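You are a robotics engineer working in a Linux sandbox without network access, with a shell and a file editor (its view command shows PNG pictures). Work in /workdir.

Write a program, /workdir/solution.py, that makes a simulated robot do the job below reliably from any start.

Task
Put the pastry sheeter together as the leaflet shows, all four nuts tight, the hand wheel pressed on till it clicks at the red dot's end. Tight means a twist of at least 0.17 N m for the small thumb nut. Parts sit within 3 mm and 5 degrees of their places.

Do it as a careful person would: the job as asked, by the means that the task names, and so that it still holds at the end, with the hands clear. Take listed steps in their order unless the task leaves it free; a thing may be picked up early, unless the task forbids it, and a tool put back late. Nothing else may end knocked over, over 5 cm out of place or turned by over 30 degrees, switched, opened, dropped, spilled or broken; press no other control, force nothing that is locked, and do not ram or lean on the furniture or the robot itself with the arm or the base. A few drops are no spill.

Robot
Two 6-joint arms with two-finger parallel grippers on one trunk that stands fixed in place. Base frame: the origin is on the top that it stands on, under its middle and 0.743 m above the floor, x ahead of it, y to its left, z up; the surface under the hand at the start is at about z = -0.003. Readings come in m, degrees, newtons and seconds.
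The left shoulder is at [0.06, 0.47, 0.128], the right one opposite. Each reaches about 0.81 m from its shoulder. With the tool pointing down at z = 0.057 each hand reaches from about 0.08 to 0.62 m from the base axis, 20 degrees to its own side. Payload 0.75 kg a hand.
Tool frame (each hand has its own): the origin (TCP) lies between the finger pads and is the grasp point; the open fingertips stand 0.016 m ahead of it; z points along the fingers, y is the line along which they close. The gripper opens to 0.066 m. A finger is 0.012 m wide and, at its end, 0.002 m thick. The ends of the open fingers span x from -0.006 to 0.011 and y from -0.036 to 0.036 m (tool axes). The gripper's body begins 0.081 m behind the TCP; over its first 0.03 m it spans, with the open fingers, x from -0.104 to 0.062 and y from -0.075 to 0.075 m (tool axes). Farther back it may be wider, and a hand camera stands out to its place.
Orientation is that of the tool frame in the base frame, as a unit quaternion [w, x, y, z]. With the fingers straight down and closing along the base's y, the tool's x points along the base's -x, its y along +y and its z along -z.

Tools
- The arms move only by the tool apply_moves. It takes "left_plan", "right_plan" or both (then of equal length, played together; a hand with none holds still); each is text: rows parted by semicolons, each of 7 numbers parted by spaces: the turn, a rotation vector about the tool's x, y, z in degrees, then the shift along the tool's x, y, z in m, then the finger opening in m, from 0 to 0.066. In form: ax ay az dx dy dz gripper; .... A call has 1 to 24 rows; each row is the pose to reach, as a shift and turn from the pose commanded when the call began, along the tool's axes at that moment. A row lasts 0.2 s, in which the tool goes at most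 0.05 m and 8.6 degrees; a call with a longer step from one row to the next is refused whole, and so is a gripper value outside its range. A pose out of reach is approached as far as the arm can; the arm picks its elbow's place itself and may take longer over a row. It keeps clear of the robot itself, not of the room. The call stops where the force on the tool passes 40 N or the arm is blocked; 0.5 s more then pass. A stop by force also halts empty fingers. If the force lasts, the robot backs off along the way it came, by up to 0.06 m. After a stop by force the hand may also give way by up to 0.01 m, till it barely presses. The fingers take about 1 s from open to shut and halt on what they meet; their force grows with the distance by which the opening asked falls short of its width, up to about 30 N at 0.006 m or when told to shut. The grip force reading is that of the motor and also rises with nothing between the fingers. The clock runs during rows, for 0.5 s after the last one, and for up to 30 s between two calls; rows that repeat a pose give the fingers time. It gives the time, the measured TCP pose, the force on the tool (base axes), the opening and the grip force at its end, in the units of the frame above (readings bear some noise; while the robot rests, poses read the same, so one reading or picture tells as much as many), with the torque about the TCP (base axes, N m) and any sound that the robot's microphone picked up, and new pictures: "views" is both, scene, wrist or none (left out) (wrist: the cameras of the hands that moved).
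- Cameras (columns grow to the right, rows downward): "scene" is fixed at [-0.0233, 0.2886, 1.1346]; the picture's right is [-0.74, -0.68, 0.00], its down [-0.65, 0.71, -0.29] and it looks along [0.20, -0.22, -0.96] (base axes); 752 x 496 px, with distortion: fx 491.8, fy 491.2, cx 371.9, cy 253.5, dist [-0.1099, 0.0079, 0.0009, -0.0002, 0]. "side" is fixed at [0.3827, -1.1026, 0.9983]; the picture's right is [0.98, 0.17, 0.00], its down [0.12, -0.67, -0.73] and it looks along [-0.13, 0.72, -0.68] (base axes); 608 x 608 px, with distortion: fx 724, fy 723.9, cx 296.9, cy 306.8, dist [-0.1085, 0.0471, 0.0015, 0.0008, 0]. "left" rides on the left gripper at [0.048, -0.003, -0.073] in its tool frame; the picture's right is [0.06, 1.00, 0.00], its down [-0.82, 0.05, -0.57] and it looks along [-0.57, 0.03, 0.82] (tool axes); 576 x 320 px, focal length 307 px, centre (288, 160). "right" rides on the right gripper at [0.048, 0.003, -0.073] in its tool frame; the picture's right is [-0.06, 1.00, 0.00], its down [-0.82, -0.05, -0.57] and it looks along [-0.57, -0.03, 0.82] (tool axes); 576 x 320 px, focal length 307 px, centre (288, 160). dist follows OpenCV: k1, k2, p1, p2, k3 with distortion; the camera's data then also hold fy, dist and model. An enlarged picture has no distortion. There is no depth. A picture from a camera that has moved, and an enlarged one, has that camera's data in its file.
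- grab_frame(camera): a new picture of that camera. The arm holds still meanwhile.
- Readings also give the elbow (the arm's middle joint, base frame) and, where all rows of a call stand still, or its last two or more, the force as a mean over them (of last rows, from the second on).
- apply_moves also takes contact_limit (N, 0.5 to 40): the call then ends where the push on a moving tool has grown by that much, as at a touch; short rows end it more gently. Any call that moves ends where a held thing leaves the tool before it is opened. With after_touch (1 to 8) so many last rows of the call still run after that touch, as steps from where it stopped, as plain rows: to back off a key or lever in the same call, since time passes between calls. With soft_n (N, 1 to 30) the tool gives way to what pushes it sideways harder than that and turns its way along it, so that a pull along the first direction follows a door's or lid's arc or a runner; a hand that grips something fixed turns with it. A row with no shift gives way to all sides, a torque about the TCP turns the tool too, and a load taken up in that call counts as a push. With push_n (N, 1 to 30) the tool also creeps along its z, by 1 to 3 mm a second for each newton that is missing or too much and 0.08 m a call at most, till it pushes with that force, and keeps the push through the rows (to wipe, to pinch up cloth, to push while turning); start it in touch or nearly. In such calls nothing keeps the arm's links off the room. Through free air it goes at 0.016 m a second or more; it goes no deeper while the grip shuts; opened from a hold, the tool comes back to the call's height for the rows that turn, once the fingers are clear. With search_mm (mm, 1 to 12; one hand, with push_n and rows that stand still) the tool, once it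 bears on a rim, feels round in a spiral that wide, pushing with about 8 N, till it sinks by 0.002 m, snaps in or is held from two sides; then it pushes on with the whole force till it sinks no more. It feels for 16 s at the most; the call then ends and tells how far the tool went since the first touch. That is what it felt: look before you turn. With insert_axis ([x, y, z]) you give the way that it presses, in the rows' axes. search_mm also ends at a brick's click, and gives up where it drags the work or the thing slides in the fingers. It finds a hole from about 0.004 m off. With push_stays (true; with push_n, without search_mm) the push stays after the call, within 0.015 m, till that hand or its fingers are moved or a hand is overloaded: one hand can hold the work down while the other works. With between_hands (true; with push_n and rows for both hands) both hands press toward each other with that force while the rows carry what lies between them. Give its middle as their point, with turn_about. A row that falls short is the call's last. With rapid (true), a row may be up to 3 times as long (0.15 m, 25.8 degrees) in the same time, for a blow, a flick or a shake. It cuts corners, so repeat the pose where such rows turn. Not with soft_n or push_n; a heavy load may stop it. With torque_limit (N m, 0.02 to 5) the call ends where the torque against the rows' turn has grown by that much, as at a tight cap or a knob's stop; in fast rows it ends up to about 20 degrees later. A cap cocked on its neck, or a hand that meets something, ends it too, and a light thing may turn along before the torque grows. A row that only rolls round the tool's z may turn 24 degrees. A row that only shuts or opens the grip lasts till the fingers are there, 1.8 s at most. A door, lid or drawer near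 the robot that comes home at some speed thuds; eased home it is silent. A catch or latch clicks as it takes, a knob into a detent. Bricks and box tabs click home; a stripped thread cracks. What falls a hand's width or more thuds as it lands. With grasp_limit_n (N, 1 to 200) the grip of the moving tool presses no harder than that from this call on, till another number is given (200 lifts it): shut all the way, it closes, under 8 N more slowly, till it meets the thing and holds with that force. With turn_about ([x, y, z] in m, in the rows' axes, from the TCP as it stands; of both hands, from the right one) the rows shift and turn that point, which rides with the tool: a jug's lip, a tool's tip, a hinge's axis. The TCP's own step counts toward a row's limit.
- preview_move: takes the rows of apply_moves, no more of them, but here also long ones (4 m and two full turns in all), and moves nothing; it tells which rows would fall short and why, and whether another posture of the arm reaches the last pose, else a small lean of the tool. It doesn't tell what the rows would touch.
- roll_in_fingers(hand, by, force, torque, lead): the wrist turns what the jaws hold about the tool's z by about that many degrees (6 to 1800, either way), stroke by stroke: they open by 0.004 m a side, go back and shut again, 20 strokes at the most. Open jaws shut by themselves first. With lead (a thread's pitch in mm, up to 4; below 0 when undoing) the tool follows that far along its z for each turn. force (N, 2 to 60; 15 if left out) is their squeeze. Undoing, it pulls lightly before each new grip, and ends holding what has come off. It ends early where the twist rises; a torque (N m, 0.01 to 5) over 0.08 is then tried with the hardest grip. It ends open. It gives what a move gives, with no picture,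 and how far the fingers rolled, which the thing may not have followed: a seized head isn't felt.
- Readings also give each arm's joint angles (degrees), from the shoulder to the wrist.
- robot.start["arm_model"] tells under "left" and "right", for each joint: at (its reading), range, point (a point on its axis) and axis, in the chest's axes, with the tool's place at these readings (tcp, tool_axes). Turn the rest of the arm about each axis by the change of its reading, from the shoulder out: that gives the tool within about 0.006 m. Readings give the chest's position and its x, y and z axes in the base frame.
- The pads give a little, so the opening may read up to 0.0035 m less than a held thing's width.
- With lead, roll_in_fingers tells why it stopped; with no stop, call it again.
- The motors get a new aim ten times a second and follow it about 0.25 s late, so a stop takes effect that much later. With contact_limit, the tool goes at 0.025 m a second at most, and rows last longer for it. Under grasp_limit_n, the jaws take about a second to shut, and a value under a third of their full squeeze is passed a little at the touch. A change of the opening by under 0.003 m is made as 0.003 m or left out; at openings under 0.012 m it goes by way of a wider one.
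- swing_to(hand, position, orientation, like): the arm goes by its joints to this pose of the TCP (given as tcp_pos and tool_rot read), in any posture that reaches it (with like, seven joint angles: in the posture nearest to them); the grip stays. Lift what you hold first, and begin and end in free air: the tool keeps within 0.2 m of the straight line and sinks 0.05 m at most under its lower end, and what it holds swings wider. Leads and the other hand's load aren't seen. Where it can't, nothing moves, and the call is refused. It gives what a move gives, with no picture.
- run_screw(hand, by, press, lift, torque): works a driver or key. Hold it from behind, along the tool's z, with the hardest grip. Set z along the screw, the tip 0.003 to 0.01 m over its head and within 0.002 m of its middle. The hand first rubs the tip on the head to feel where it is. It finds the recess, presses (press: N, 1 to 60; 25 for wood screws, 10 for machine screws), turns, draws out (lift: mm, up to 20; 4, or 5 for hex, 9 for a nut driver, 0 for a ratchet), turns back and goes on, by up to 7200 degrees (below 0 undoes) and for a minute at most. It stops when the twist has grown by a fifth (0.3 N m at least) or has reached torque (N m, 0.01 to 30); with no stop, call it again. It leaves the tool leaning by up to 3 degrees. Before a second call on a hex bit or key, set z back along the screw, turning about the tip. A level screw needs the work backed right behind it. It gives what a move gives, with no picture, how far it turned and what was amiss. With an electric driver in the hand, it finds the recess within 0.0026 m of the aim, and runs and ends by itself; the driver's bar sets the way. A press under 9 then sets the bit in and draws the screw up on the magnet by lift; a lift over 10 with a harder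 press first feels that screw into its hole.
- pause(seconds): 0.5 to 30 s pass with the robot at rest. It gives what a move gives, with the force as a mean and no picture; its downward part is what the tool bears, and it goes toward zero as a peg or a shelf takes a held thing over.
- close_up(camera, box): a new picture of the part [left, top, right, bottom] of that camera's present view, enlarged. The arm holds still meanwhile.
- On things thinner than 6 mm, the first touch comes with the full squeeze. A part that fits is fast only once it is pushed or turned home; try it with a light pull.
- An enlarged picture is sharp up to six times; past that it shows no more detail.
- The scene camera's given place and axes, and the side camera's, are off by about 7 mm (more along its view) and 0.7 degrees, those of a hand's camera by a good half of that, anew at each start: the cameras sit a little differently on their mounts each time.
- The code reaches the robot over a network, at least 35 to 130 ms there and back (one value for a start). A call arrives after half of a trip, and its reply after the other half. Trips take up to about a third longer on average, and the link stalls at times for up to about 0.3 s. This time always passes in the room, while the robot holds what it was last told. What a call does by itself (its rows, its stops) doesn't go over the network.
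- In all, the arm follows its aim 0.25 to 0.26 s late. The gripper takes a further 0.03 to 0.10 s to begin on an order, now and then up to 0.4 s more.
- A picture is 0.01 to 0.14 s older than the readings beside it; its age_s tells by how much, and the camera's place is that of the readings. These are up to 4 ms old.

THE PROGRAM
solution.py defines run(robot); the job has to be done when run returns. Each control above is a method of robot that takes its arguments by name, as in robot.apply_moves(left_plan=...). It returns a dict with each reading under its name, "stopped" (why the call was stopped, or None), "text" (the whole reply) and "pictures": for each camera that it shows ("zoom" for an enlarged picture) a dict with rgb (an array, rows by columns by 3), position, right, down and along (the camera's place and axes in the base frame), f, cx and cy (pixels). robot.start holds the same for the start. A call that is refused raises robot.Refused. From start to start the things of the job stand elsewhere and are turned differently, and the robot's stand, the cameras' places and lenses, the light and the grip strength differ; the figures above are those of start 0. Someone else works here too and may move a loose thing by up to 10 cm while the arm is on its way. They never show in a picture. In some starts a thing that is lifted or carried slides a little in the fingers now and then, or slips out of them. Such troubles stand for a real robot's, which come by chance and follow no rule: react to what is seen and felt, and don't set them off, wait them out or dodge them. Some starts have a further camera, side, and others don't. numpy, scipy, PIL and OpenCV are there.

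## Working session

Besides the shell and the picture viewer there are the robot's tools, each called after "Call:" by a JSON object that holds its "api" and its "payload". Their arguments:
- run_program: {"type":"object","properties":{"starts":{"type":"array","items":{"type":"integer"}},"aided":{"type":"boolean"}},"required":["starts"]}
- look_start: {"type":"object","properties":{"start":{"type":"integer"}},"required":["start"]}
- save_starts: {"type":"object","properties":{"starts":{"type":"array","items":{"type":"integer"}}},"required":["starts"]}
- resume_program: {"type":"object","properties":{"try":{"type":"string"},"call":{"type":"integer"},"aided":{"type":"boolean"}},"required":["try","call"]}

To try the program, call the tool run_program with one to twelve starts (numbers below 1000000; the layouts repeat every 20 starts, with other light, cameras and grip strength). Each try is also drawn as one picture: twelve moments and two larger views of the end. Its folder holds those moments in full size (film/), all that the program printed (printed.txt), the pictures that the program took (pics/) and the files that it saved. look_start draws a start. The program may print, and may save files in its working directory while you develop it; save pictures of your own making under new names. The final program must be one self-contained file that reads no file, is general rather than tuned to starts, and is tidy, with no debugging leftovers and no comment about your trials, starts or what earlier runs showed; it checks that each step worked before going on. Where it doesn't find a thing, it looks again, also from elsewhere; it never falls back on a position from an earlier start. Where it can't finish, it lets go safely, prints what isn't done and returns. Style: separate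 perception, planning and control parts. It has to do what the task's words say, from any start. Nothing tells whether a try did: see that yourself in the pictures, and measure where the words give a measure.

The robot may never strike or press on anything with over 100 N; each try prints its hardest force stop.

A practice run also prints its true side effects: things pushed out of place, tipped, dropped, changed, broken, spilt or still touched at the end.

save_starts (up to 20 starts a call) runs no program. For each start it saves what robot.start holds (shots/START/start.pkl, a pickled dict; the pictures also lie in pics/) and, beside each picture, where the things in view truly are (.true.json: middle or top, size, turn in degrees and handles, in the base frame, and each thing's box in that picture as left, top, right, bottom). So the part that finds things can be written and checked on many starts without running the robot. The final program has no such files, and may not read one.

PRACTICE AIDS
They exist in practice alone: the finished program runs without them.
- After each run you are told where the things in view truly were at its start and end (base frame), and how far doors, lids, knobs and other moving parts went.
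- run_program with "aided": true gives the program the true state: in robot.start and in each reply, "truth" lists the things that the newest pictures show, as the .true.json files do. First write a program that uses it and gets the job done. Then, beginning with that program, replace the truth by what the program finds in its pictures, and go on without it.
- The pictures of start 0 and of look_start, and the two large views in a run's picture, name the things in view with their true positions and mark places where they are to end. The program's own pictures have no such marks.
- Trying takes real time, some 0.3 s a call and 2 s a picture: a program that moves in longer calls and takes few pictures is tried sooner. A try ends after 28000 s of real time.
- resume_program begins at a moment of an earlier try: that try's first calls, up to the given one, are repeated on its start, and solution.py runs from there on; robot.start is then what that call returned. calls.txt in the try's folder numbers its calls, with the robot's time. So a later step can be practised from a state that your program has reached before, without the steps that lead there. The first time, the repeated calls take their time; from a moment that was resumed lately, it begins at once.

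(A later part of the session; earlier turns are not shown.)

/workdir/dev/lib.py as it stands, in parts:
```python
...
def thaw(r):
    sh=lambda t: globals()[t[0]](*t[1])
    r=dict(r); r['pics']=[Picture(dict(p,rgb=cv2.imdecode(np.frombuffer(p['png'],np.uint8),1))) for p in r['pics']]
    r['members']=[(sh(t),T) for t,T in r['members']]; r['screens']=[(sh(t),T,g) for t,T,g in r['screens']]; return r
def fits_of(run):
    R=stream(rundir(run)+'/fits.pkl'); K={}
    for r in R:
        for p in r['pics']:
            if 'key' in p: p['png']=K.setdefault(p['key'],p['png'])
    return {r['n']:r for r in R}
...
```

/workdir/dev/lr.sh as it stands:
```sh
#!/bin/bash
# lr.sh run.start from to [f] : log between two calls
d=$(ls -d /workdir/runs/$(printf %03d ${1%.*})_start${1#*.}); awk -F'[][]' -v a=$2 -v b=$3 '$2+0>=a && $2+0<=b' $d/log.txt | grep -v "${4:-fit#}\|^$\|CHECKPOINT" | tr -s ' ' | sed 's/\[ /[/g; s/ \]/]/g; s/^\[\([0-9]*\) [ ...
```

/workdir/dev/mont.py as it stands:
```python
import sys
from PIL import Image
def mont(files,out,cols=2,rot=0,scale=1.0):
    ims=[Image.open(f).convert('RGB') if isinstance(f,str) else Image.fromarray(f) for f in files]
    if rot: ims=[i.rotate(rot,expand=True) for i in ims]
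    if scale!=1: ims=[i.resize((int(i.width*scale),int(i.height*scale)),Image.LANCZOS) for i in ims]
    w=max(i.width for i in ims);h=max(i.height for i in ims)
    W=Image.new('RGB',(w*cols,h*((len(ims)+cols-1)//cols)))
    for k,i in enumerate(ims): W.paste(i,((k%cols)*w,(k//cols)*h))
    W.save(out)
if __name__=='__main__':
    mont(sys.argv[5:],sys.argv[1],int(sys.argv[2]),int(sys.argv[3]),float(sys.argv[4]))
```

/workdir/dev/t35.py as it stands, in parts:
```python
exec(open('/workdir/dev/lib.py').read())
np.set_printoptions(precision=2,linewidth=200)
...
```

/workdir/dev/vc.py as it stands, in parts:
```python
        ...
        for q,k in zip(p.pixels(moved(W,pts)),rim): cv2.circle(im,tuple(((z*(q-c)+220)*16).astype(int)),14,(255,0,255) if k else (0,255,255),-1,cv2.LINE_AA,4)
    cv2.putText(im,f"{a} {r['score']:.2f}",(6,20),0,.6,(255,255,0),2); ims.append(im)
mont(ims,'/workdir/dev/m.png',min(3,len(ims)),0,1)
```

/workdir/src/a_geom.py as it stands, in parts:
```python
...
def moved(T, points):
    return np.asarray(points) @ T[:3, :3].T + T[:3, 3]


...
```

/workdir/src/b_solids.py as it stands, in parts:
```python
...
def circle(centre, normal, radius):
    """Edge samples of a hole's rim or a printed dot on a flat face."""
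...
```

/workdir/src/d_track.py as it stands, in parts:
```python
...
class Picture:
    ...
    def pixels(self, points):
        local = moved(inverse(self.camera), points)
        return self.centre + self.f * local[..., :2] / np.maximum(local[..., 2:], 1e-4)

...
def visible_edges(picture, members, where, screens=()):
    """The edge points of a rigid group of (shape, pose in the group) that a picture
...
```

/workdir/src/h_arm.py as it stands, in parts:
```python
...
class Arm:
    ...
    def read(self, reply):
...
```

View /workdir/dev/m.png

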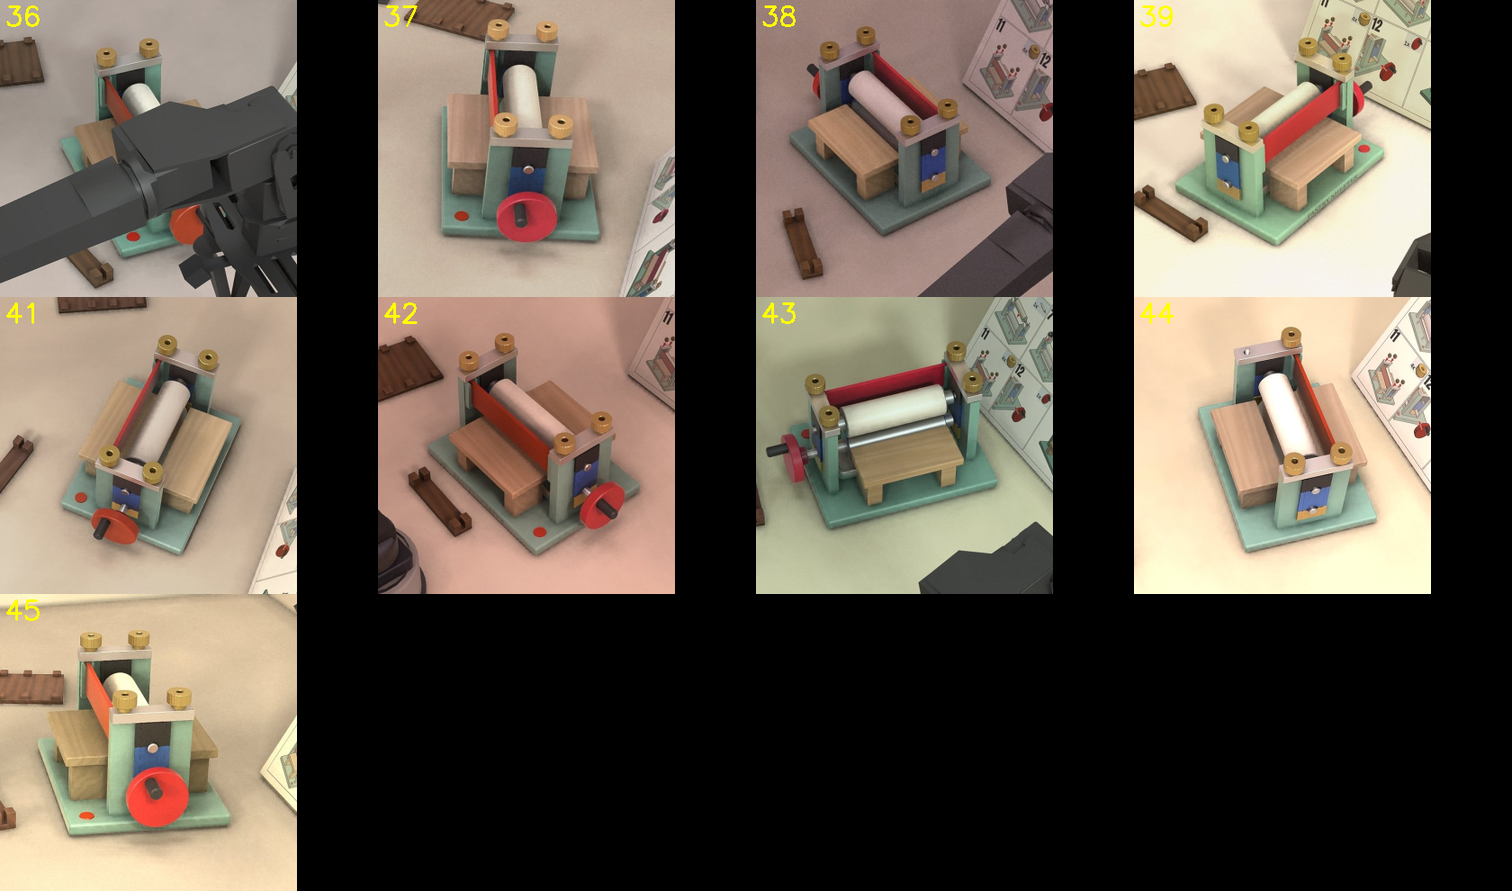

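```bash
cd /workdir && dev/lr.sh 51.45 1235 1405 | cut -c1-120 | grep -v "twist 145 .14 False" | sed 's/apply_moves stopped in//; s/: the torque grew.*//' | tail -62; echo; dev/lr.sh 51.39 335 385 | cut -c1-140
```

```text
1258 nut at 2.2 F [0 -0 0]
1262 >  row 5 (left hand)
1263 twist 145 .14 True
1264 nut at 2.3 F [1 0 0]
1269 >  row 5 (left hand)
1270 twist 145 .14 True
1271 nut at 2.3 F [-0 1 0]
1276 >  row 3 (left hand)
1277 twist 145 .14 True
1278 nut at 2.3 F [2 -1 0]
1283 >  row 5 (left hand)
1284 twist 145 .14 True
1285 nut at 2.4 F [1 0 1]
1290 >  row 5 (left hand)
1291 twist 145 .14 True
1292 nut at 2.4 F [1 -3 1]
1298 >  row 3 (left hand)
1299 twist 145 .14 True
1300 nut at 2.3 F [-1 0 -1]
1305 >  row 5 (left hand)
1306 twist 145 .14 True
1307 nut at 2.3 F [-0 1 0]
1312 >  row 5 (left hand)
1313 twist 145 .14 True
1314 nut at 2.4 F [-1 1 0]
1319 >  row 5 (left hand)
1320 twist 145 .14 True
1321 nut at 2.3 F [-0 0 -1]
1325 >  row 3 (left hand)
1326 twist 145 .14 True
1327 nut at 2.3 F [2 -1 0]
1332 >  row 6 (left hand)
1333 twist 145 .14 True
1334 nut at 2.4 F [-1 3 -1]
1340 >  row 5 (left hand)
1341 twist 145 .14 True
1342 nut at 2.4 F [1 0 -0]
1348 >  row 2 (left hand)
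1349 twist 145 .14 True
1350 nut at 2.3 F [2 -3 0]
1355 >  row 7 (left hand)
1356 twist 145 .14 True
1357 nut at 2.4 F [2 -2 1]
1363 twist 60 .34 False
1366 >  row 11 (left hand)
1367 twist 60 .28 True
1368 nut at 2.9 F [-2 1 -0]
1373 twist 60 .24 False
1376 >  row 5 (left hand)
1377 twist 60 .21 True
1378 nut at 2.5 F [-1 1 -0]
1382 >  row 6 (left hand)
1383 twist 60 .19 True
1384 nut at 2.5 F [-2 2 -1]
1388 >  row 6 (left hand)
1389 twist 60 .18 True
1390 nut at 2.5 F [0 0 0]
1394 >  row 6 (left hand)
1395 twist 60 .175 True
1396 nut at 2.5 F [-0 0 -0]
1402 SEATED nut [0 0 160 0 0 2.5] s=.45 ok=0 T[157.8 .3 -.1 -43]
1403 PLAN pick up: nut right lean 0 drop 0 span 0 at [.33 -.29 0] 1.4s

335 z=108 err [.1 .2 0 -.4 .3 -2.6] F [3 3 0] slip [-.4 .1 .1] T[-.2 -.4 -.8 -0]
338 z=102 err [.2 -0 0 -.2 -.2 -.1] F [6 5 1] slip [-.3 0 .1] T[-.4 .2 -.7 -0]
341 z=95 err [-.2 -0 .3 .4 -.3 -1.1] F [-1 -1 0] slip [-.3 .1 0] T[0 .2 .3 -.3]
344 z=79 err [0 -.1 .1 .4 -.4 .5] F [1 1 1] slip [-.3 .2 -.2] T[-0 .4 -.2 -.1]
347 z=72 err [.1 -.1 .2 .5 -.5 .2] F [0 1 1] slip [-.3 .2 -.3] T[-.1 .5 -.8 -.2]
351 SEATED brass bearing [-.1 -.3 10 -6.9 .7 19.9] s=.25 ok=0 T[-.6 -.1 -.7 0]
356 RELOOK brass bearing [-.1 -.1 12.2 -6 .2 24.2]
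356 SETBACK the hand does not get to where it should press
360 RELOOK brass bearing [-0 -0 -.1 .3 .3 .2]
361 PLAN pick up: brass bearing right lean 7 drop 0 span 0 at [.43 -.17 -0] .4s
375 PICKED brass bearing w=17.6/17.9 off [-.2 -.1 .1 .5 -.1 -.3]
375 PLAN seat: brass bearing right lean 7 drop 7 span 0 at [-.08 0 .03] .1s
380 WATCH from [-55 308 182]
385 z=126 err [-.2 -0 .1 .6 -.6 -.5] F [-3 -5 -2] slip [-.4 .6 -.3] T[0 -.4 -.8 -.1]
```

```bash
cd /workdir && dev/lr.sh 51.45 1090 1240 xxx | grep -B1 "nut at" | grep -v "^--" | cut -c1-90 | paste - - | head -12;  dev/lr.sh 51.39 349 360 xxx | grep "brass" | cut -c1-100; dev/lr.sh 51.44 1557 1579 xxx | grep -v "frame s" | cut -c1-100 | tail -14
```

```text
1095 fit#924 nut s=.68/.81 n=85 st=1.9 [.26 .32 0 5.28 -1.73 -1.45]	1095 nut at .2 F [-2 -4 -1]
1106 fit#926 nut s=.59/.65 n=71 st=1.6 [.33 .33 0 4.15 -1.36 -1.41]	1106 nut at .1 F [-1 -1 -0]
1167 fit#965 nut s=.59/.60 n=113 st=.8 [-.2 -.39 0 .89 -.76 .18]	1167 nut at 5.3 F [2 -2 0]
1185 fit#967 nut s=.54/.58 n=112 st=.8 [-.1 -.35 0 1.39 -1.17 .46]	1185 nut at 3.7 F [2 -2 -0]
1203 fit#969 nut s=.58/.58 n=112 st=.7 [-.21 -.35 0 .79 -.65 .35]	1203 nut at 2.3 F [2 -3 1]
1221 fit#971 nut s=.55/.61 n=112 st=.8 [-.23 -.41 0 .79 -.68 .27]	1221 nut at .8 F [2 -4 0]
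1231 fit#973 nut s=.54/.59 n=112 st=1.2 [-.1 -.39 0 -.29 .22 1.72]	1231 nut at 2.3 F [0 -0 0]
1238 fit#975 nut s=.55/.60 n=81 st=1.0 [-.13 -.34 0 -1.71 1.22 -.58]	1238 nut at 2.3 F [0 1 0]
351 fit#254 brass bearing s=.47/.37 n=154 st=.9 [.07 .18 .15 .47 .27 .16]
351 fit#255 brass bearing s=.47/.37 n=153 st=1.7 [.27 .4 .19 .56 -.14 -3.26]
351 fit#256 brass bearing s=.48/.38 n=153 st=3.8 [.19 .47 .28 .8 -1.22 -6.95]
351 fit#257 brass bearing s=.46/.39 n=156 st=6.0 [-.15 .59 .34 1.32 -3.7 -9.08]
351 fit#258 brass bearing s=.79/.96 n=22 st=6.0 [-.06 -.27 1.14 -8.05 4.4 -3.5]
351 fit#259 brass bearing s=.25/.22 n=137 st=5.4 [-1.76 8.86 4.24 3.36 -5.03 -2.76]
351 fit#260 brass bearing s=.17/.03 n=35 st=5.0 [.67 -2.74 6.27 -6.66 .65 -2.59]
351 fit#261 brass bearing s=.31/.31 n=50 st=6.0 [-1 -1.11 11.43 -7.47 3.96 -5.19]
351 fit#262 brass bearing s=.23/.07 n=61 st=6.0 [.44 -1.4 1.7 -7.18 2.64 -4.98]
351 fit#263 brass bearing s=.31/.33 n=64 st=6.1 [1.77 -1.84 12.16 -5.32 -.91 -5.51]
351 fit#264 brass bearing s=.25/.14 n=152 st=5.0 [2.22 -0 8.86 -.99 -4.05 -4.53]
351 SEATED brass bearing [-.1 -.3 10 -6.9 .7 19.9] s=.25 ok=0 T[-.6 -.1 -.7 0]
356 fit#266 brass bearing s=.49/.42 n=155 st=.9 [-.04 -.25 -.08 .38 .29 .25]
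356 fit#267 brass bearing s=.47/.40 n=155 st=1.8 [-.03 -.02 -.07 .49 -.24 -3.22]
356 fit#268 brass bearing s=.47/.41 n=153 st=4.3 [-.26 -.2 -.03 .68 -1.23 -7.3]
356 fit#269 brass bearing s=.32/.31 n=163 st=5.1 [5.45 -.44 .52 2.14 -7.24 -2.59]
356 fit#270 brass bearing s=.75/.85 n=18 st=5.8 [.06 -.1 12.27 -6.64 2.25 -2.07]
356 fit#271 brass bearing s=.79/.96 n=20 st=5.9 [-.06 -.14 12.43 -6.7 2.46 -1.86]
356 fit#272 brass bearing s=.19/.03 n=28 st=5.1 [1.54 -.1 6.93 -7.05 1.4 -1.08]
356 fit#273 brass bearing s=.18/.06 n=29 st=5.0 [.68 -.59 6.08 -7.3 2.16 -1.86]
356 fit#274 brass bearing s=.11/.01 n=47 st=4.7 [.34 -1.47 3.4 -6.77 .7 -1.22]
356 fit#275 brass bearing s=.57/.37 n=49 st=6.8 [-1.97 .14 12.42 -6.35 .87 -7.35]
356 fit#276 brass bearing s=.52/.34 n=60 st=7.4 [-1 -.13 12.65 -5.89 -1.23 -8.16]
356 fit#277 brass bearing s=.16/.03 n=106 st=2.4 [.39 3.32 6.17 .01 .36 .67]
356 fit#278 brass bearing s=.32/.17 n=99 st=3.9 [1.16 .38 11.02 -1.13 -.25 -2.18]
356 RELOOK brass bearing [-.1 -.1 12.2 -6 .2 24.2]
360 fit#280 brass bearing s=.49/.43 n=154 st=.9 [-.02 -0 -.1 .37 .34 .25]
360 fit#281 brass bearing s=.50/.44 n=155 st=1.8 [.05 .14 -.08 .46 -.1 -3.28]
360 fit#282 brass bearing s=.50/.46 n=154 st=4.2 [.05 .41 .04 .69 -1.34 -7.09]
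360 fit#283 brass bearing s=.10/.02 n=23 st=5.0 [.6 -.75 3.28 -6.17 .85 -.9]
360 fit#284 brass bearing s=.26/.19 n=163 st=4.8 [4.99 7.22 .74 3.39 -4.9 -2]
360 fit#285 brass bearing s=.16/.08 n=42 st=5.2 [2.24 -.1 4.82 -7.65 .16 -.95]
360 fit#286 brass bearing s=.13/.00 n=34 st=5.1 [1.39 -.14 5.38 -7.39 .82 -.58]
360 fit#287 brass bearing s=.54/.00 n=11 st=5.1 [.27 .07 6.33 -7.22 1.4 -.67]
360 fit#288 brass bearing s=.55/.42 n=38 st=6.2 [2.67 .52 13.12 -6.69 1.54 -3]
360 fit#289 brass bearing s=.53/.16 n=60 st=6.7 [-.66 .02 13.17 -6.41 .64 -6.7]
360 fit#290 brass bearing s=.35/.15 n=98 st=4.7 [-.63 -.05 11.66 -.92 -.62 -4.26]
360 fit#291 brass bearing s=.34/.14 n=105 st=3.9 [-.01 .09 11.64 -1.19 .57 -.24]
360 fit#292 brass bearing s=.14/.08 n=129 st=3.4 [-2.56 1.26 2.17 3.27 .95 3.77]
360 RELOOK brass bearing [-0 -0 -.1 .3 .3 .2]
1557 fit#1220 nut s=.25/.22 n=75 st=.4 [.17 .22 0 .53 .49 .23]
1557 fit#1221 nut s=.18/.14 n=79 st=.5 [-1.41 .31 -.03 .29 .33 -.22]
1557 z=131 err [-.2 -.5 -.1 -.3 -.3 -.2] F [-4 2 0] slip [-27.6 6.7 -.4] T[-168.6 -51.5 -11.6 2.1]
1561 fit#1223 nut s=.20/.08 n=80 st=1.8 [.24 .16 -.03 .09 -1.41 -.46]
1561 fit#1224 nut s=.39/.43 n=71 st=.3 [-.09 0 0 -.04 .03 -.09]
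1561 fit#1225 nut s=.40/.41 n=72 st=.5 [.79 -.04 .04 -.13 -.04 .95]
1561 fit#1226 nut s=.14/.04 n=81 st=2.7 [.27 -.35 .04 -.24 1.35 2.36]
1561 fit#1227 nut s=.17/.05 n=66 st=3.3 [-15.08 -.02 -.34 -.62 -4.93 .11]
1561 z=124 err [-.4 .7 -.2 -.7 .8 2.2] F [-3 2 2] slip [-27.5 6.7 -.4] T[-168.7 -52.7 -6.7 -44.8]
1562 > apply_moves stopped in row 14 (left hand): the torque grew by the amount asked; the commanded
1563 twist 145 .14 True
1564 fit#1228 nut s=.05/.04 n=114 st=.5 [.06 -.1 -0 -.23 .08 -.17]
1564 nut at 6.1 F [4 -5 0]
1579 SETBACK the nut is no longer on its stud
```

```bash
cd /workdir && for d in runs/051_start* runs/044_start*; do grep -h "twist\|nut at\|SEATED nut" $d/log.txt | sed 's/.*twist [0-9]* 0.14 False/./; s/.*twist [0-9]* 0.14 True/S/; s/.*twist [0-9]* 0\(\.[0-9]*\) \(.\).*/\1\2/; s/.*nut at \([0-9.]*\).*/(\1)/; s/.*SEATED.*/|/' | tr -d '\n' | sed 's/\.([0-9.]*)/./g' | cut -c1-260; echo " ${d: -2}"; done;  dev/lr.sh 51.44 1511 1535 xxx | grep -v "frame s" | cut -c1-90 | head -24
```

```text
.................S(0.4).34F.28T(0.3)|.................S(0.5).34F.28T(0.3)|.................S(0.3).34F.28F.24T(0.4)|.................S(0.1).34T(0.2)|
 36
.........................S(0.3).34F.28F.24T(0.2)|..................S(0.2).34F.28T(0.2)|................S(0.6).34F.28F.24T(0.0)|..........................S(0.0).34F.28F.24T(0.0)|
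 37
.......................S(0.3).34F.28T(0.2)|..................S(0.0).34F.28T(0.1)|................S(0.0).34F.28T(0.6)|................S(0.8).34T(0.4)|
 38
.......................S(0.0).34F.28F.24T(0.0)|................S(0.1).34F.28T(0.0)|.............S(0.0).34F.28F.24T(0.1)|.............S(0.5).34F.28F.24T(0.2)|
 39
 40
.................S(0.5).34F.28T(0.0)|.................S(0.0).34F.28F.24F.21T(0.8)|.................S(0.7).34F.28T(0.3)|.................S(0.7).34F.28T(0.3)|
 41
...............S(0.0).34F.28F.24T(0.0)|...............S(0.2).34F.28F.24T(0.1)|...............S(0.3).34F.28F.24T(0.4)|...............S(0.4).34F.28F.24T(0.4)|
 42
...............................S(0.1).34T(0.2)|...........................S(0.0).34T(0.0)|......................S(0.0).34T(0.0)|................S(0.8).34F.28T(0.3)|
 43
..............S(0.4).34F.28T(0.8)|..............S(0.2).34F.28T(0.0)|..............S(0.2).34F.28T(0.1)|S(6.1)
 44
..............S(0.4).34F.28F.24T(0.4)|...............S(0.2).34F.28T(0.1)|..............S(2.3)S(2.3)S(2.3)S(2.3)S(2.2)S(2.3)S(2.3)S(2.3)S(2.4)S(2.4)S(2.3)S(2.3)S(2.4)S(2.3)S(2.3)S(2.4)S(2.4)S(2.3)S(2.4).34F.28T(2.9).24F.21T(2.5).19T(2.5).18T(2.5).175T(2.5)|....
 45
.......................S(0.9).34T(1.0)|...................S(1.4)S(1.0).34T(1.1)|................S(0.0).34F.28T(0.0)|...............S(0.0).34F.28T(0.0)|
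 28
 29
.................S(0.0).34T(0.1)|.................S(0.7).34F.28T(0.8)|.................S(0.5).34F.28T(0.8)|.................S(0.3).34T(0.8)|
 30
 31
 32
........................S(0.1).34T(0.3)|...................S(0.5).34T(0.2)|..............S(0.0).34T(0.2)|..............S(0.3).34T(0.0)|
 33
 34
.............S(0.5).34F.28T(0.4)|.................S(0.3).34F.28T(0.3)|............S(0.0).34F.28T(0.0)|.............S(0.4).34T(0.4)|
 35
1511 fit#1139 nut s=.40/.50 n=78 st=1.6 [-3.08 .34 -.07 .47 -.03 -2.79]
1511 PICKED nut w=22.4/22.4 off [.3 -3.3 .1 1.8 .5 1.3]
1511 PLAN seat: nut left lean 7 drop 0 span 145 at [.08 .03 .12] .1s
1514 fit#1140 nut s=.44/.40 n=78 st=1.7 [-4.17 .14 .04 -.35 .38 2.49]
1517 WATCH from [-21 249 198]
1519 fit#1143 nut s=.17/.06 n=72 st=.8 [.06 -0 .07 .11 .62 .18]
1519 fit#1144 nut s=.43/.31 n=77 st=.5 [-.02 .01 -0 0 .02 .41]
1519 fit#1145 nut s=.41/.34 n=75 st=.7 [-.26 .2 .08 -.37 .13 1.04]
1519 fit#1146 nut s=.15/.02 n=72 st=1.0 [-.17 -.1 .1 -.36 .3 .43]
1519 fit#1147 nut s=.26/.27 n=70 st=2.3 [-9.8 .16 -.06 .27 -2.2 -.65]
1522 fit#1149 nut s=.17/.05 n=73 st=.7 [-.34 -.05 .03 -.02 .19 -.26]
1522 fit#1150 nut s=.43/.36 n=78 st=.9 [.03 .02 -0 .02 -.02 .67]
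1522 fit#1151 nut s=.43/.46 n=76 st=.9 [-.67 .21 .08 -.38 -.04 1.49]
1522 fit#1152 nut s=.13/.03 n=71 st=.9 [-.39 .03 .07 -.33 .16 -.26]
1522 fit#1153 nut s=.25/.25 n=71 st=2.7 [-12.72 -.45 -.02 -.36 -3.24 -1.28]
1522 z=146 err [.2 -.2 -0 -.3 -.9 -.5] F [2 -3 0] slip [-7.5 4 -.4] T[-168.6 -5.8 -26.2 20
1525 fit#1155 nut s=.15/.06 n=75 st=2.6 [-.44 -.12 .03 -.03 .09 -1.6]
1525 fit#1156 nut s=.39/.33 n=77 st=1.2 [.08 .04 -0 .04 -.01 .94]
1525 fit#1157 nut s=.39/.33 n=75 st=.7 [-1.3 -.1 .08 -.3 -.28 .92]
1525 fit#1158 nut s=.18/.09 n=71 st=.8 [-.25 -.06 .04 .1 .39 .76]
1525 fit#1159 nut s=.34/.40 n=67 st=3.2 [-15.53 -.17 -.06 -.37 -4.43 -.38]
1525 fit#1160 nut s=.40/.46 n=56 st=.4 [-.14 -.05 -0 -.02 .07 .54]
1525 fit#1161 nut s=.41/.45 n=70 st=1.1 [-2.46 -.03 -.01 .51 -.23 .28]
1525 z=131 err [-4 -17.5 -.2 4.1 -1.1 -.3] F [1 0 1] slip [-25.4 6.2 -.1] T[-17.6 -51.2 -1
```

```bash
cd /workdir && cat > dev/vz.py <<'E'
"""vz.py run: n[p] ... : crops round the fitted model -> dev/m.png"""
exec(open('/workdir/dev/lib.py').read())
ims=[]
for a in sys.argv[1:]:
    if ':' in a: F=fits_of(a[:-1]); continue
    r=thaw(F[int(a.rstrip('prw'))]); p=r['pics'][-1 if 'w' in a else 0]; W=r['prior' if 'p' in a else 'where']
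    px=p.pixels(moved(W,r['members'][0][0].points)); c=(px.min(0)+px.max(0))/2; h=np.ptp(px,axis=0).max()*.95; k=180/h
    im=cv2.warpAffine(p.rgb,np.array([[k,0,180-k*(c[0]-.5)],[0,k,180-k*(c[1]-.5)]]),(360,360),flags=cv2.INTER_CUBIC)
    P,t,rim=visible_edges(p,r['members'],W,r['screens'])
    if 'r' not in a:
        for q,rr in zip((p.pixels(moved(W,P))-c)*k+180,rim): cv2.circle(im,tuple((q*16).astype(int)),16,(255,0,255) if rr else (0,255,255),-1,cv2.LINE_AA,4)
    im=np.ascontiguousarray(im[::-1,::-1] if p.camera[2,1]>0 else im); cv2.putText(im,f"{a} {r['score']:.2f}",(4,20),0,.6,(255,255,0),2); ims.append(im)
mont(ims,'/workdir/dev/m.png',min(4,len(ims)),0,1)
E
python3 dev/vz.py 51.44: 1139 1143 1161 1220 1223 1228 51.45: 971 973
```

```text
(no output)
```

View /workdir/dev/m.png

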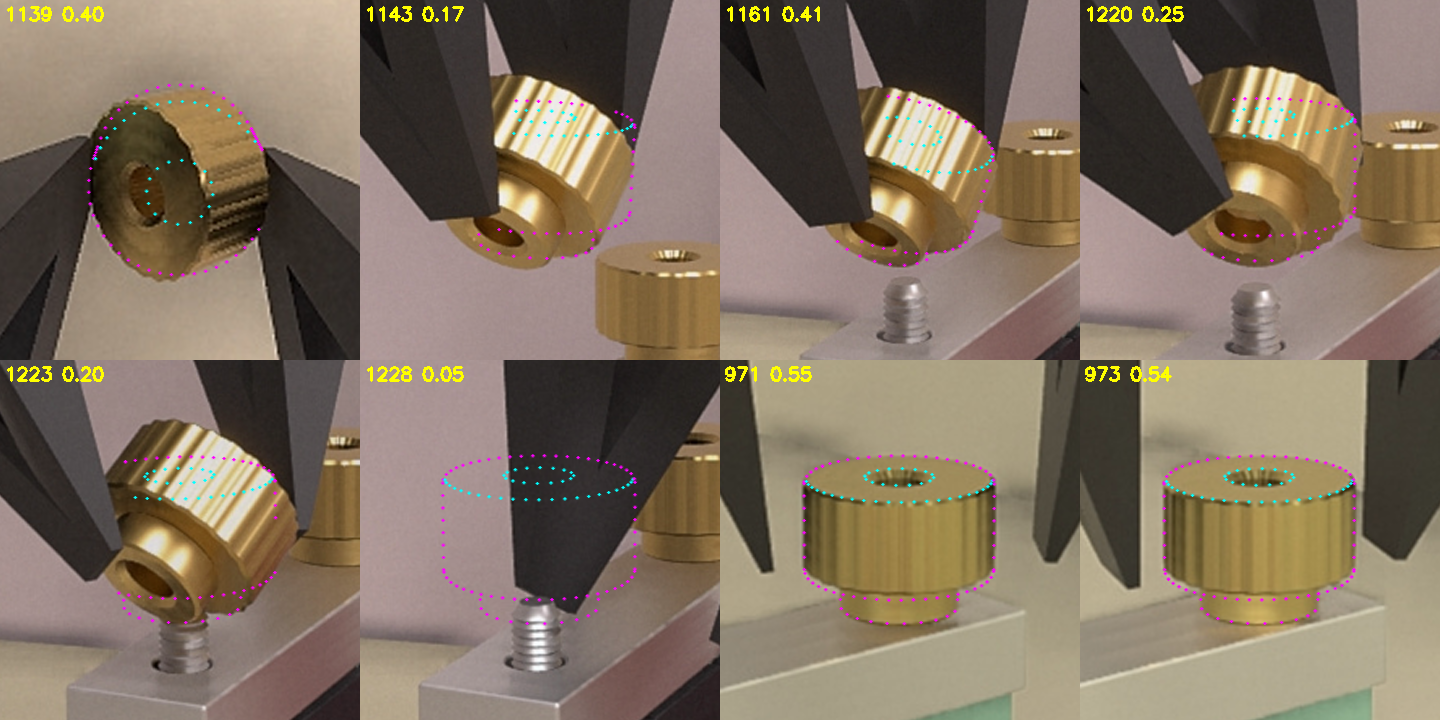

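```bash
cd /workdir && wc -l src/*.py && cat src/i_hand.py
```

```text
   138 src/a_geom.py
   190 src/b_solids.py
   162 src/c_parts.py
    96 src/c_qarm.py
   242 src/c_rkit.py
   300 src/d_track.py
   184 src/e_find.py
   102 src/f_calib.py
   321 src/f_eyes.py
   472 src/g_plan.py
   189 src/h_arm.py
   348 src/i_hand.py
   302 src/k_job.py
  3046 total
UNITS = np.array([DEG] * 3 + [MM] * 3)
STUD_TIP, PITCH = 6.2, 1.0      # how far a nut travels in all and in a turn, mm
TIGHTENING = (0.34, 0.28, 0.24, 0.21, 0.19, 0.18, 0.175)    # N m; the fingers slip at about the second


class Handler:
    """One arm at work on parts, steered by its camera."""

    def __init__(self, arm, other, eyes):
        self.arm, self.hand, self.other, self.eyes, self.world = arm, arm.hand, other, eyes, eyes.world
        self.frame = None       # by this arm's reckoning
        self.twin = SAME        # how the held part is to be turned against its seat
        self.rebound = None     # where to go back to after pressing
        self.hold_doubt = self.watch = self.way = None

    def room(self):
        return Room(self.world, more=self.other.bodies())

    def hold(self):
        """The hold to plan from: the intended one, unless the load has slipped."""
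        arm = self.arm
        far, degrees = gap(arm.hold, inverse(arm.grip.tool))
        if far < 2.5 * MM and degrees < 5:
            return Hold(self.hand, arm.grip)
        aside, _, out = moved(arm.hold @ arm.grip.tool, FINGERTIP) - FINGERTIP
        is_firm = out < 4 * MM and abs(aside) < 0.3 * arm.held.shape.radius
        return Hold(self.hand, replace(arm.grip, tool=inverse(arm.hold), seats=arm.grip.seats and is_firm))

    def get_clear(self):
        """Raises the hand till it and its load stand free."""
        arm, room = self.arm, Room(self.world)
        if self.rebound is not None:
            arm.move(self.rebound, pace=0.004, touching=True)
            self.rebound = None
        for far in np.arange(0, 0.16, 0.01):
            tool = raised(self.hand, arm.tool, far)
            if room.clearance(tool, WIDEST, arm.load) > 8 * MM:
                break
        if far:
            arm.move(tool, pace=0.006, touching=True)
        if not arm.held and arm.opening < WIDEST:
            arm.set_fingers(WIDEST)

    def grasp(self, step, sight, short_of):
        """Closes in on a thing by sight, and shuts the fingers on it."""
        arm, thing, grip = self.arm, step.thing, step.grip
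        self.rebound, seen = arm.tool, sight(None)
        for back, plays in ((0.035, (2, 2)), (0.012, (2.5, 2.5)), (0, (1.2, 1.6, 2, 2.5, 3, 3.5))):
            for play in plays:
                arm.move(short_of(seen @ grip.tool, back), pace=0.006)
                seen = sight(seen)
                if gap(arm.tool, short_of(seen @ grip.tool, back))[0] < play * MM:
                    break
        if gap(arm.tool, seen @ grip.tool)[0] > 3.5 * MM:
            raise Setback(f"the hand does not get to the {thing.kind}")
        hold = grip.squared(inverse(arm.tool) @ seen)
        arm.set_fingers(0.0)
        if not max(grip.width - 5 * MM, 0.3 * MM) < arm.width < grip.width + 3 * MM:
            arm.set_fingers(step.opening)
            raise Setback(f"the fingers did not close on the {thing.kind} as they should")
        self.world.forget(thing)
        arm.held, arm.grip, arm.hold = thing, grip, hold
        self.frame, self.rebound = self.world.frame.where, None

    def pick_up(self, step):
        arm, thing = self.arm, step.thing
        thing.where = step.where
        arm.set_fingers(step.opening)
        arm.travel(self.room(), backed_off(self.hand, thing.where @ step.grip.tool, 0.04))
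        self.grasp(step, functools.partial(self.eyes.sight, arm, thing), functools.partial(backed_off, self.hand))
        arm.move(raised(self.hand, arm.tool, 0.03), pace=0.008)
        self.check_hold()

    def offer(self, step):
        self.arm.travel(self.room(), step.where @ inverse(self.arm.hold))
        self.check_hold()
        step.thing.where = self.arm.tool @ self.arm.hold

    def take_over(self, step):
        arm, giver, thing = self.arm, self.other, step.thing
        arm.set_fingers(step.opening)
        room = Room(self.world, more=giver.bodies(berth=5 * MM) + [(thing.shape, thing.where, 3 * MM)])
        arm.travel(room, drawn_back(thing.where @ step.grip.tool, 0.04))
        self.grasp(step, functools.partial(self.eyes.sight_offered, arm, giver), drawn_back)
        giver.let_go(8 * MM)
        giver.move(drawn_back(giver.tool, 0.04), pace=0.008)
        self.check_hold()

    def own_view(self):
        """The load as this hand's camera sees it, in the tool's axes."""
        arm = self.arm
        picture, frame = self.eyes.whole(self.hand, arm.mount), inverse(arm.tool) @ self.frame
        return View(picture, arm.held.shape,
                    fingers_in(picture, arm) + [(shape, frame @ T, 0.5 * MM) for shape, T in self.world.assembly()])

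    def slipped(self):
        """What is known of the hold if the load may have slid or swivelled, and how much wider to search."""
        pads = inverse(self.arm.hold) @ shift(0.5 * FINGERTIP)
        return (Belief(self.arm.grip.squared(self.arm.hold), carried(pads, spread((1.2, 5, 1.2), (2, 0.6, 2)))),
                carried(pads, spread((0, 5, 0), (2, 0, 3))))

    def check_hold(self):
        view = self.own_view()
        belief = view.refine(*self.slipped())
        self.arm.hold, self.hold_doubt = belief.where, belief.doubt
        return view.picture

    def set_down(self, step):
        arm, spot = self.arm, step.where
        arm.travel(self.room(), raised(self.hand, spot @ inverse(arm.hold), 0.025))
        self.check_hold()
        arm.settle(shift(5 * MM * EZ) @ spot @ inverse(arm.hold))
        arm.move(shift(-2 * MM * EZ) @ spot @ inverse(arm.hold), pace=0.002, touching=True)
        step.thing.where = levelled(arm.tool @ arm.hold, spot)
        arm.let_go(step.opening - step.grip.width)
        self.world.loose.append(step.thing)
        arm.move(backed_off(self.hand, arm.tool, 0.04))

    def post_watch(self, way, play):
        """Brings the other hand to where it sees the held part well at these poses in the frame."""
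        arm, world = self.arm, self.world
        picture = self.check_hold()
        scenes = [(self.frame @ T @ self.twin, arm.bodies(self.tool_for(T), 0.03)) for T in way]
        known = self.hold_doubt + spread(0.2, 0.4) + self.frame_doubt(picture, way[-1] @ self.twin)
        tool = lookout(Room(world, margin=0.01), self.other, picture, arm.held.shape, scenes, UNITS * play, known)
        if tool is None:
            raise Setback("the other hand finds no place to watch from")
        self.other.travel(Room(world, more=arm.bodies()), tool)
        self.watch = Watch(self.eyes, self.other)

    def frame_doubt(self, picture, where):
        """What this hand's view of the frame leaves open of the load's pose, once that is here in the frame."""
        arm = self.arm
        view = picture.taken_from(where @ inverse(arm.hold) @ arm.mount)
        drawing = Drawing(view, self.world.assembly(), SAME, fingers_in(view, arm) + [(arm.held.shape, where, 0.0)])
        prior = carried(where, spread(0.8, 3))
        return carried(inverse(where), np.linalg.inv(drawing.firmness(SAME) + np.linalg.inv(prior)))

    def in_the_way(self):
        return [(hand_at(self.arm.width), inverse(self.frame) @ self.arm.tool, 1.5 * MM)]

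    def measure(self, millimetres=1.2):
        """Where the held part is in the frame, by both hands' cameras.

        Either it sits in the fingers as before, or it has slipped as one of the cameras
        suggests; the account that suits both pictures best is taken."""
        arm, own = self.arm, self.own_view()
        frame = self.eyes.sight_frame(arm, [own.picture.taken_from(arm.tool @ arm.mount)], self.frame, millimetres)
        tool = inverse(frame.where) @ arm.tool
        side = self.watch.look(arm.held, tool @ arm.hold, [(hand_at(arm.width), tool, 1.5 * MM)])
        watched = functools.partial(side.refine, origin=tool, unsure=spread(0.1, 0.15) + carried(
            inverse(tool @ arm.hold), 2 * frame.covariance))
        stayed = watched(Belief(arm.hold, self.hold_doubt + spread(0.15, 0.08)), spread(1, 1.5))
        stayed.score += own.refine(Belief(stayed.where, spread(0.1, 0.1))).score + 0.06
        best = max(stayed, watched(own.refine(*self.slipped())), key=lambda belief: belief.score)
        led = watched(*self.slipped())
        if led.score > 0.3 and max(np.divide(gap(led.where, best.where), (1 * MM, 2))) > 1:
            checked = own.refine(Belief(led.where, 2 * led.doubt + spread(0.3, 0.3)))
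            best = max(best, watched(checked), key=lambda belief: belief.score)
        arm.hold, self.hold_doubt = best.where, best.doubt
        where = tool @ arm.hold @ from_step(best.rest)
        self.frame = arm.tool @ arm.hold @ inverse(where)
        return where

    def tool_for(self, goal):
        return self.frame @ goal @ self.twin @ inverse(self.arm.hold)

    def bring(self, goal, pace=0.005, **options):
        """Moves the held part to a pose in the frame; gives by how much it is off."""
        self.arm.move(self.tool_for(goal), pace=pace, **options)
        return to_step(inverse(goal) @ self.measure() @ inverse(self.twin)) / UNITS

    def steer(self, goal, play, **options):
        for index in range(3):
            if (np.abs(self.bring(goal, **options)) < np.multiply(play, 1 + 0.3 * index)).all():
                return

    def back_out(self):
        """Takes the held part out by the way that it came; gives the setback."""
        self.arm.move(*map(self.tool_for, self.way[::-1]), pace=0.004, touching=True)
        return Setback(f"the {self.arm.held.kind} does not go into its place")

    def lower(self, top, end):
        """Lowers the held part. Where it catches on a rim, it is eased off and aimed a little the other way."""
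        length = gap(top, end)[0] / MM
        depth, step, aside = 0.0, 7.0, np.zeros(3)
        for _ in range(24):
            aim = min(depth + step, length)
            error = self.bring(between(top, end, aim / length) @ shift(aside * MM), 0.003, touching=True)
            reached = aim - error[5]
            if reached > length - 2 or (aim == length and reached > max(12, length - 6)):
                return
            if error[5] < 3.5 or reached > max(depth + 3, 8):
                depth, step, aside = reached, 15.0 if reached > 6 else 7.0, aside * (reached < 6)
            else:
                depth, step = reached - 3, 7.0
                aside = np.clip(-0.5 * (error[3:] + aside), -0.7, 0.7) * (1, 1, 0)
                self.bring(between(top, end, depth / length) @ shift(aside * MM), touching=True)
        raise self.back_out()

    def line_up(self, step, further=()):
        """Brings the held part to just clear of its seat; gives that pose."""
        part = PARTS[step.thing.kind]
        self.frame, self.twin = self.world.frame.where, step.twin
        self.way = [step.where @ self.world.kit.sized(T) for T in part.way]
        self.arm.travel(self.room(), self.tool_for(self.way[0]))
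        self.post_watch(self.way + [step.where @ T for T in (part.short_by(step.drop), *further)], part.play)
        self.measure(2.5)
        for goal in self.way[:-1]:
            self.steer(goal, np.multiply(part.play, 1.5) + 1)
        self.steer(self.way[-1], part.play)
        return self.way[-1]

    def leave(self, where):
        """Lets go of the part, which now sits here in the frame."""
        self.arm.held.where = where
        self.world.seated.append(self.arm.held)
        self.arm.let_go(5 * MM)

    def drop_in(self, step):
        arm, thing, seat = self.arm, step.thing, step.where @ step.twin
        top, end = self.line_up(step), step.where @ PARTS[thing.kind].short_by(step.drop)
        self.lower(top, end)
        self.leave(seat)
        arm.move(raised(self.hand, arm.tool, gap(top, end)[0] + 0.02), pace=0.01)
        arm.set_fingers(WIDEST)
        return (self.watch.examine(thing, seat_beliefs(seat, step.drop), self.in_the_way())
                and self.world.kit.is_home(thing, step.where))

    def perch(self, seat):
        """Sets the nut on the tip of its stud with a little turn; gives its pose there."""
        tip = seat @ self.world.kit.sized(at(0, 0, STUD_TIP))
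        for _ in range(5):
            self.arm.move(self.tool_for(tip), pace=0.002, touching=True)
            error = self.bring(tip @ at(0, 0, -1.5, -25), 0.002, touching=True) - (0, 0, 0, 0, 0, 1.5)
            if (np.abs(error) < (4, 4, 180, 1.4, 1.4, 1.0)).all():
                return tip
            if self.bring(tip @ at(0, 0, 7), 0.002, touching=True)[5] < -4.5:
                return tip      # the thread holds it already
            self.steer(self.way[-1], PARTS["nut"].play)
        raise self.back_out()

    def stroke(self, nut, span):
        return [self.tool_for(nut.where @ at(0, 0, -0.5, yaw)) for yaw in np.linspace(0, -span, int(span / 6.7) + 2)]

    def nearest(self, tools):
        return int(np.argmin([gap(self.arm.tool, T)[1] for T in tools]))

    def regrip(self, nut, span, look):
        """Turns the open fingers back round a nut, and shuts them on it."""
        arm, tools = self.arm, self.stroke(nut, span)
        arm.move(*tools[self.nearest(tools)::-1])
        for attempt in range(4):
            if look or attempt:
                self.frame = self.eyes.sight_frame(arm, [self.eyes.hand_picture(arm)], self.frame, 1.2).where
            arm.settle(self.stroke(nut, span)[0], 1.8 * MM, 2)
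            arm.set_fingers(0.0)
            if arm.width > arm.grip.width - 4 * MM:
                return
            arm.set_fingers(wider(arm.grip.width, 9 * MM))
        self.world.forget(nut)
        raise Setback("the nut is no longer on its stud")

    def twist(self, nut, span, torque):
        """One stroke on a nut; tells whether the twist rose to this torque."""
        arm, tools = self.arm, self.stroke(nut, span)
        stopped = arm.move(*tools[self.nearest(tools[:-1]) + 1:], touching=True, torque_limit=torque)
        arm.set_fingers(wider(arm.grip.width, 9 * MM))
        return "torque" in (stopped or "")

    def nut_height(self, nut, seat):
        """Looks how far a nut still has to go, in mm."""
        self.watch.examine(nut, [Belief(nut.where, spread(0.5, (0.4, 0.4, 1.8)))], self.in_the_way())
        height = max(0, (nut.where - seat)[2, 3] / MM)
        nut.where = seat @ at(0, 0, height)
        return height

    def screw_on(self, step):
        arm, nut, seat, span = self.arm, step.thing, step.where, step.span
        self.line_up(step, [turn(EZ, -span / 2), turn(EZ, -span)])
        nut.where, arm.held = self.perch(seat), None
        self.world.seated.append(nut)
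        for count in range(int(2.2 * 360 * STUD_TIP / PITCH / span)):
            stiff = self.twist(nut, span, 0.14)
            nut.where = nut.where @ at(0, 0, -0.9 * PITCH * span / 360 * (not stiff))
            look = stiff or count % int(600 / span) == 0
            is_down = look and self.nut_height(nut, seat) < 1.2 and stiff
            self.regrip(nut, span, look)
            if is_down:
                break
        for torque in TIGHTENING:
            nut.fast = self.twist(nut, min(span, 60), torque) and self.nut_height(nut, seat) < 1.5
            if nut.fast:
                break
            self.regrip(nut, span, False)
        arm.set_fingers(wider(arm.grip.width, 9 * MM))
        arm.move(backed_off(self.hand, arm.tool, 0.04))
        return nut.fast

    def click_on(self, seat):
        """Presses the wheel home. It is held off its middle, so the push slants toward the bore lest it jam."""
        arm, first = self.arm, self.tool_for(seat)
        for newtons in (24, 30, 30):
            if arm.clicks or gap(self.tool_for(seat), first)[1] > 9:
                return
            self.steer(seat @ at(1, 0, 0), (30, 1.5, 1.5, 2, 1.2, 1.2), pace=0.002, touching=True)
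            aside = unit(moved(inverse(self.frame @ seat) @ arm.tool, 0.6 * FINGERTIP) * (0, 1, 1))
            arm.press(-self.frame[:3, 0], -newtons * self.frame[:3, :3] @ (EX + 0.65 * aside), 15 * MM)
            self.measure(2.5)

    def slide_on(self, step):
        arm, wheel, top = self.arm, step.thing, self.line_up(step)
        arm.clicks = 0
        for aside in [SAME] * 2 + spun([at(0, 2.5, 0), at(0, 5, 0)], 90, axis=EX):
            self.steer(top @ aside, PARTS["wheel"].play)
            if self.bring(step.where @ at(7, 0, 0) @ shift(aside[:3, 3]), 0.002, touching=True)[3] < 3.5:
                hold = arm.hold
                self.click_on(step.where)
                arm.hold = hold
                break
        if not arm.clicks:
            raise self.back_out()
        wheel.fast, tool = True, self.tool_for(step.where)
        self.leave(step.where @ step.twin)
        arm.move(tool, backed_off(self.hand, tool, 0.05), pace=0.006)
        return True

    def press_down(self, point, newtons, give):
        """Presses with shut fingers on a point of the assembly, which may give so far."""
        arm, self.frame = self.arm, self.world.frame.where
        tool = pressing_pose(self.room(), self.hand, moved(self.frame, point))[1]
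        if tool is None:
            raise Setback("the hand does not get to where it should press")
        tool = inverse(self.frame) @ tool
        arm.set_fingers(0.0)
        arm.travel(self.room(), raised(self.hand, self.frame @ tool, 0.015))
        for millimetres in (2.5, 1.2):
            self.frame = self.eyes.sight_frame(arm, [self.eyes.hand_picture(arm)], self.frame, millimetres).where
            arm.settle(self.frame @ tool, 1.5 * MM)
        self.rebound, arm.clicks = shift(0.01 * EZ) @ arm.tool, 0
        arm.move(shift(-6 * MM * EZ) @ arm.tool, pace=0.002, touching=True)
        arm.press(-EZ, -newtons * EZ, give + 3 * MM)

    def seat(self, step):
        """Puts the held part into its seat; tells whether it is plainly home."""
        return {"nut": self.screw_on, "wheel": self.slide_on}.get(step.thing.kind, self.drop_in)(step)
```

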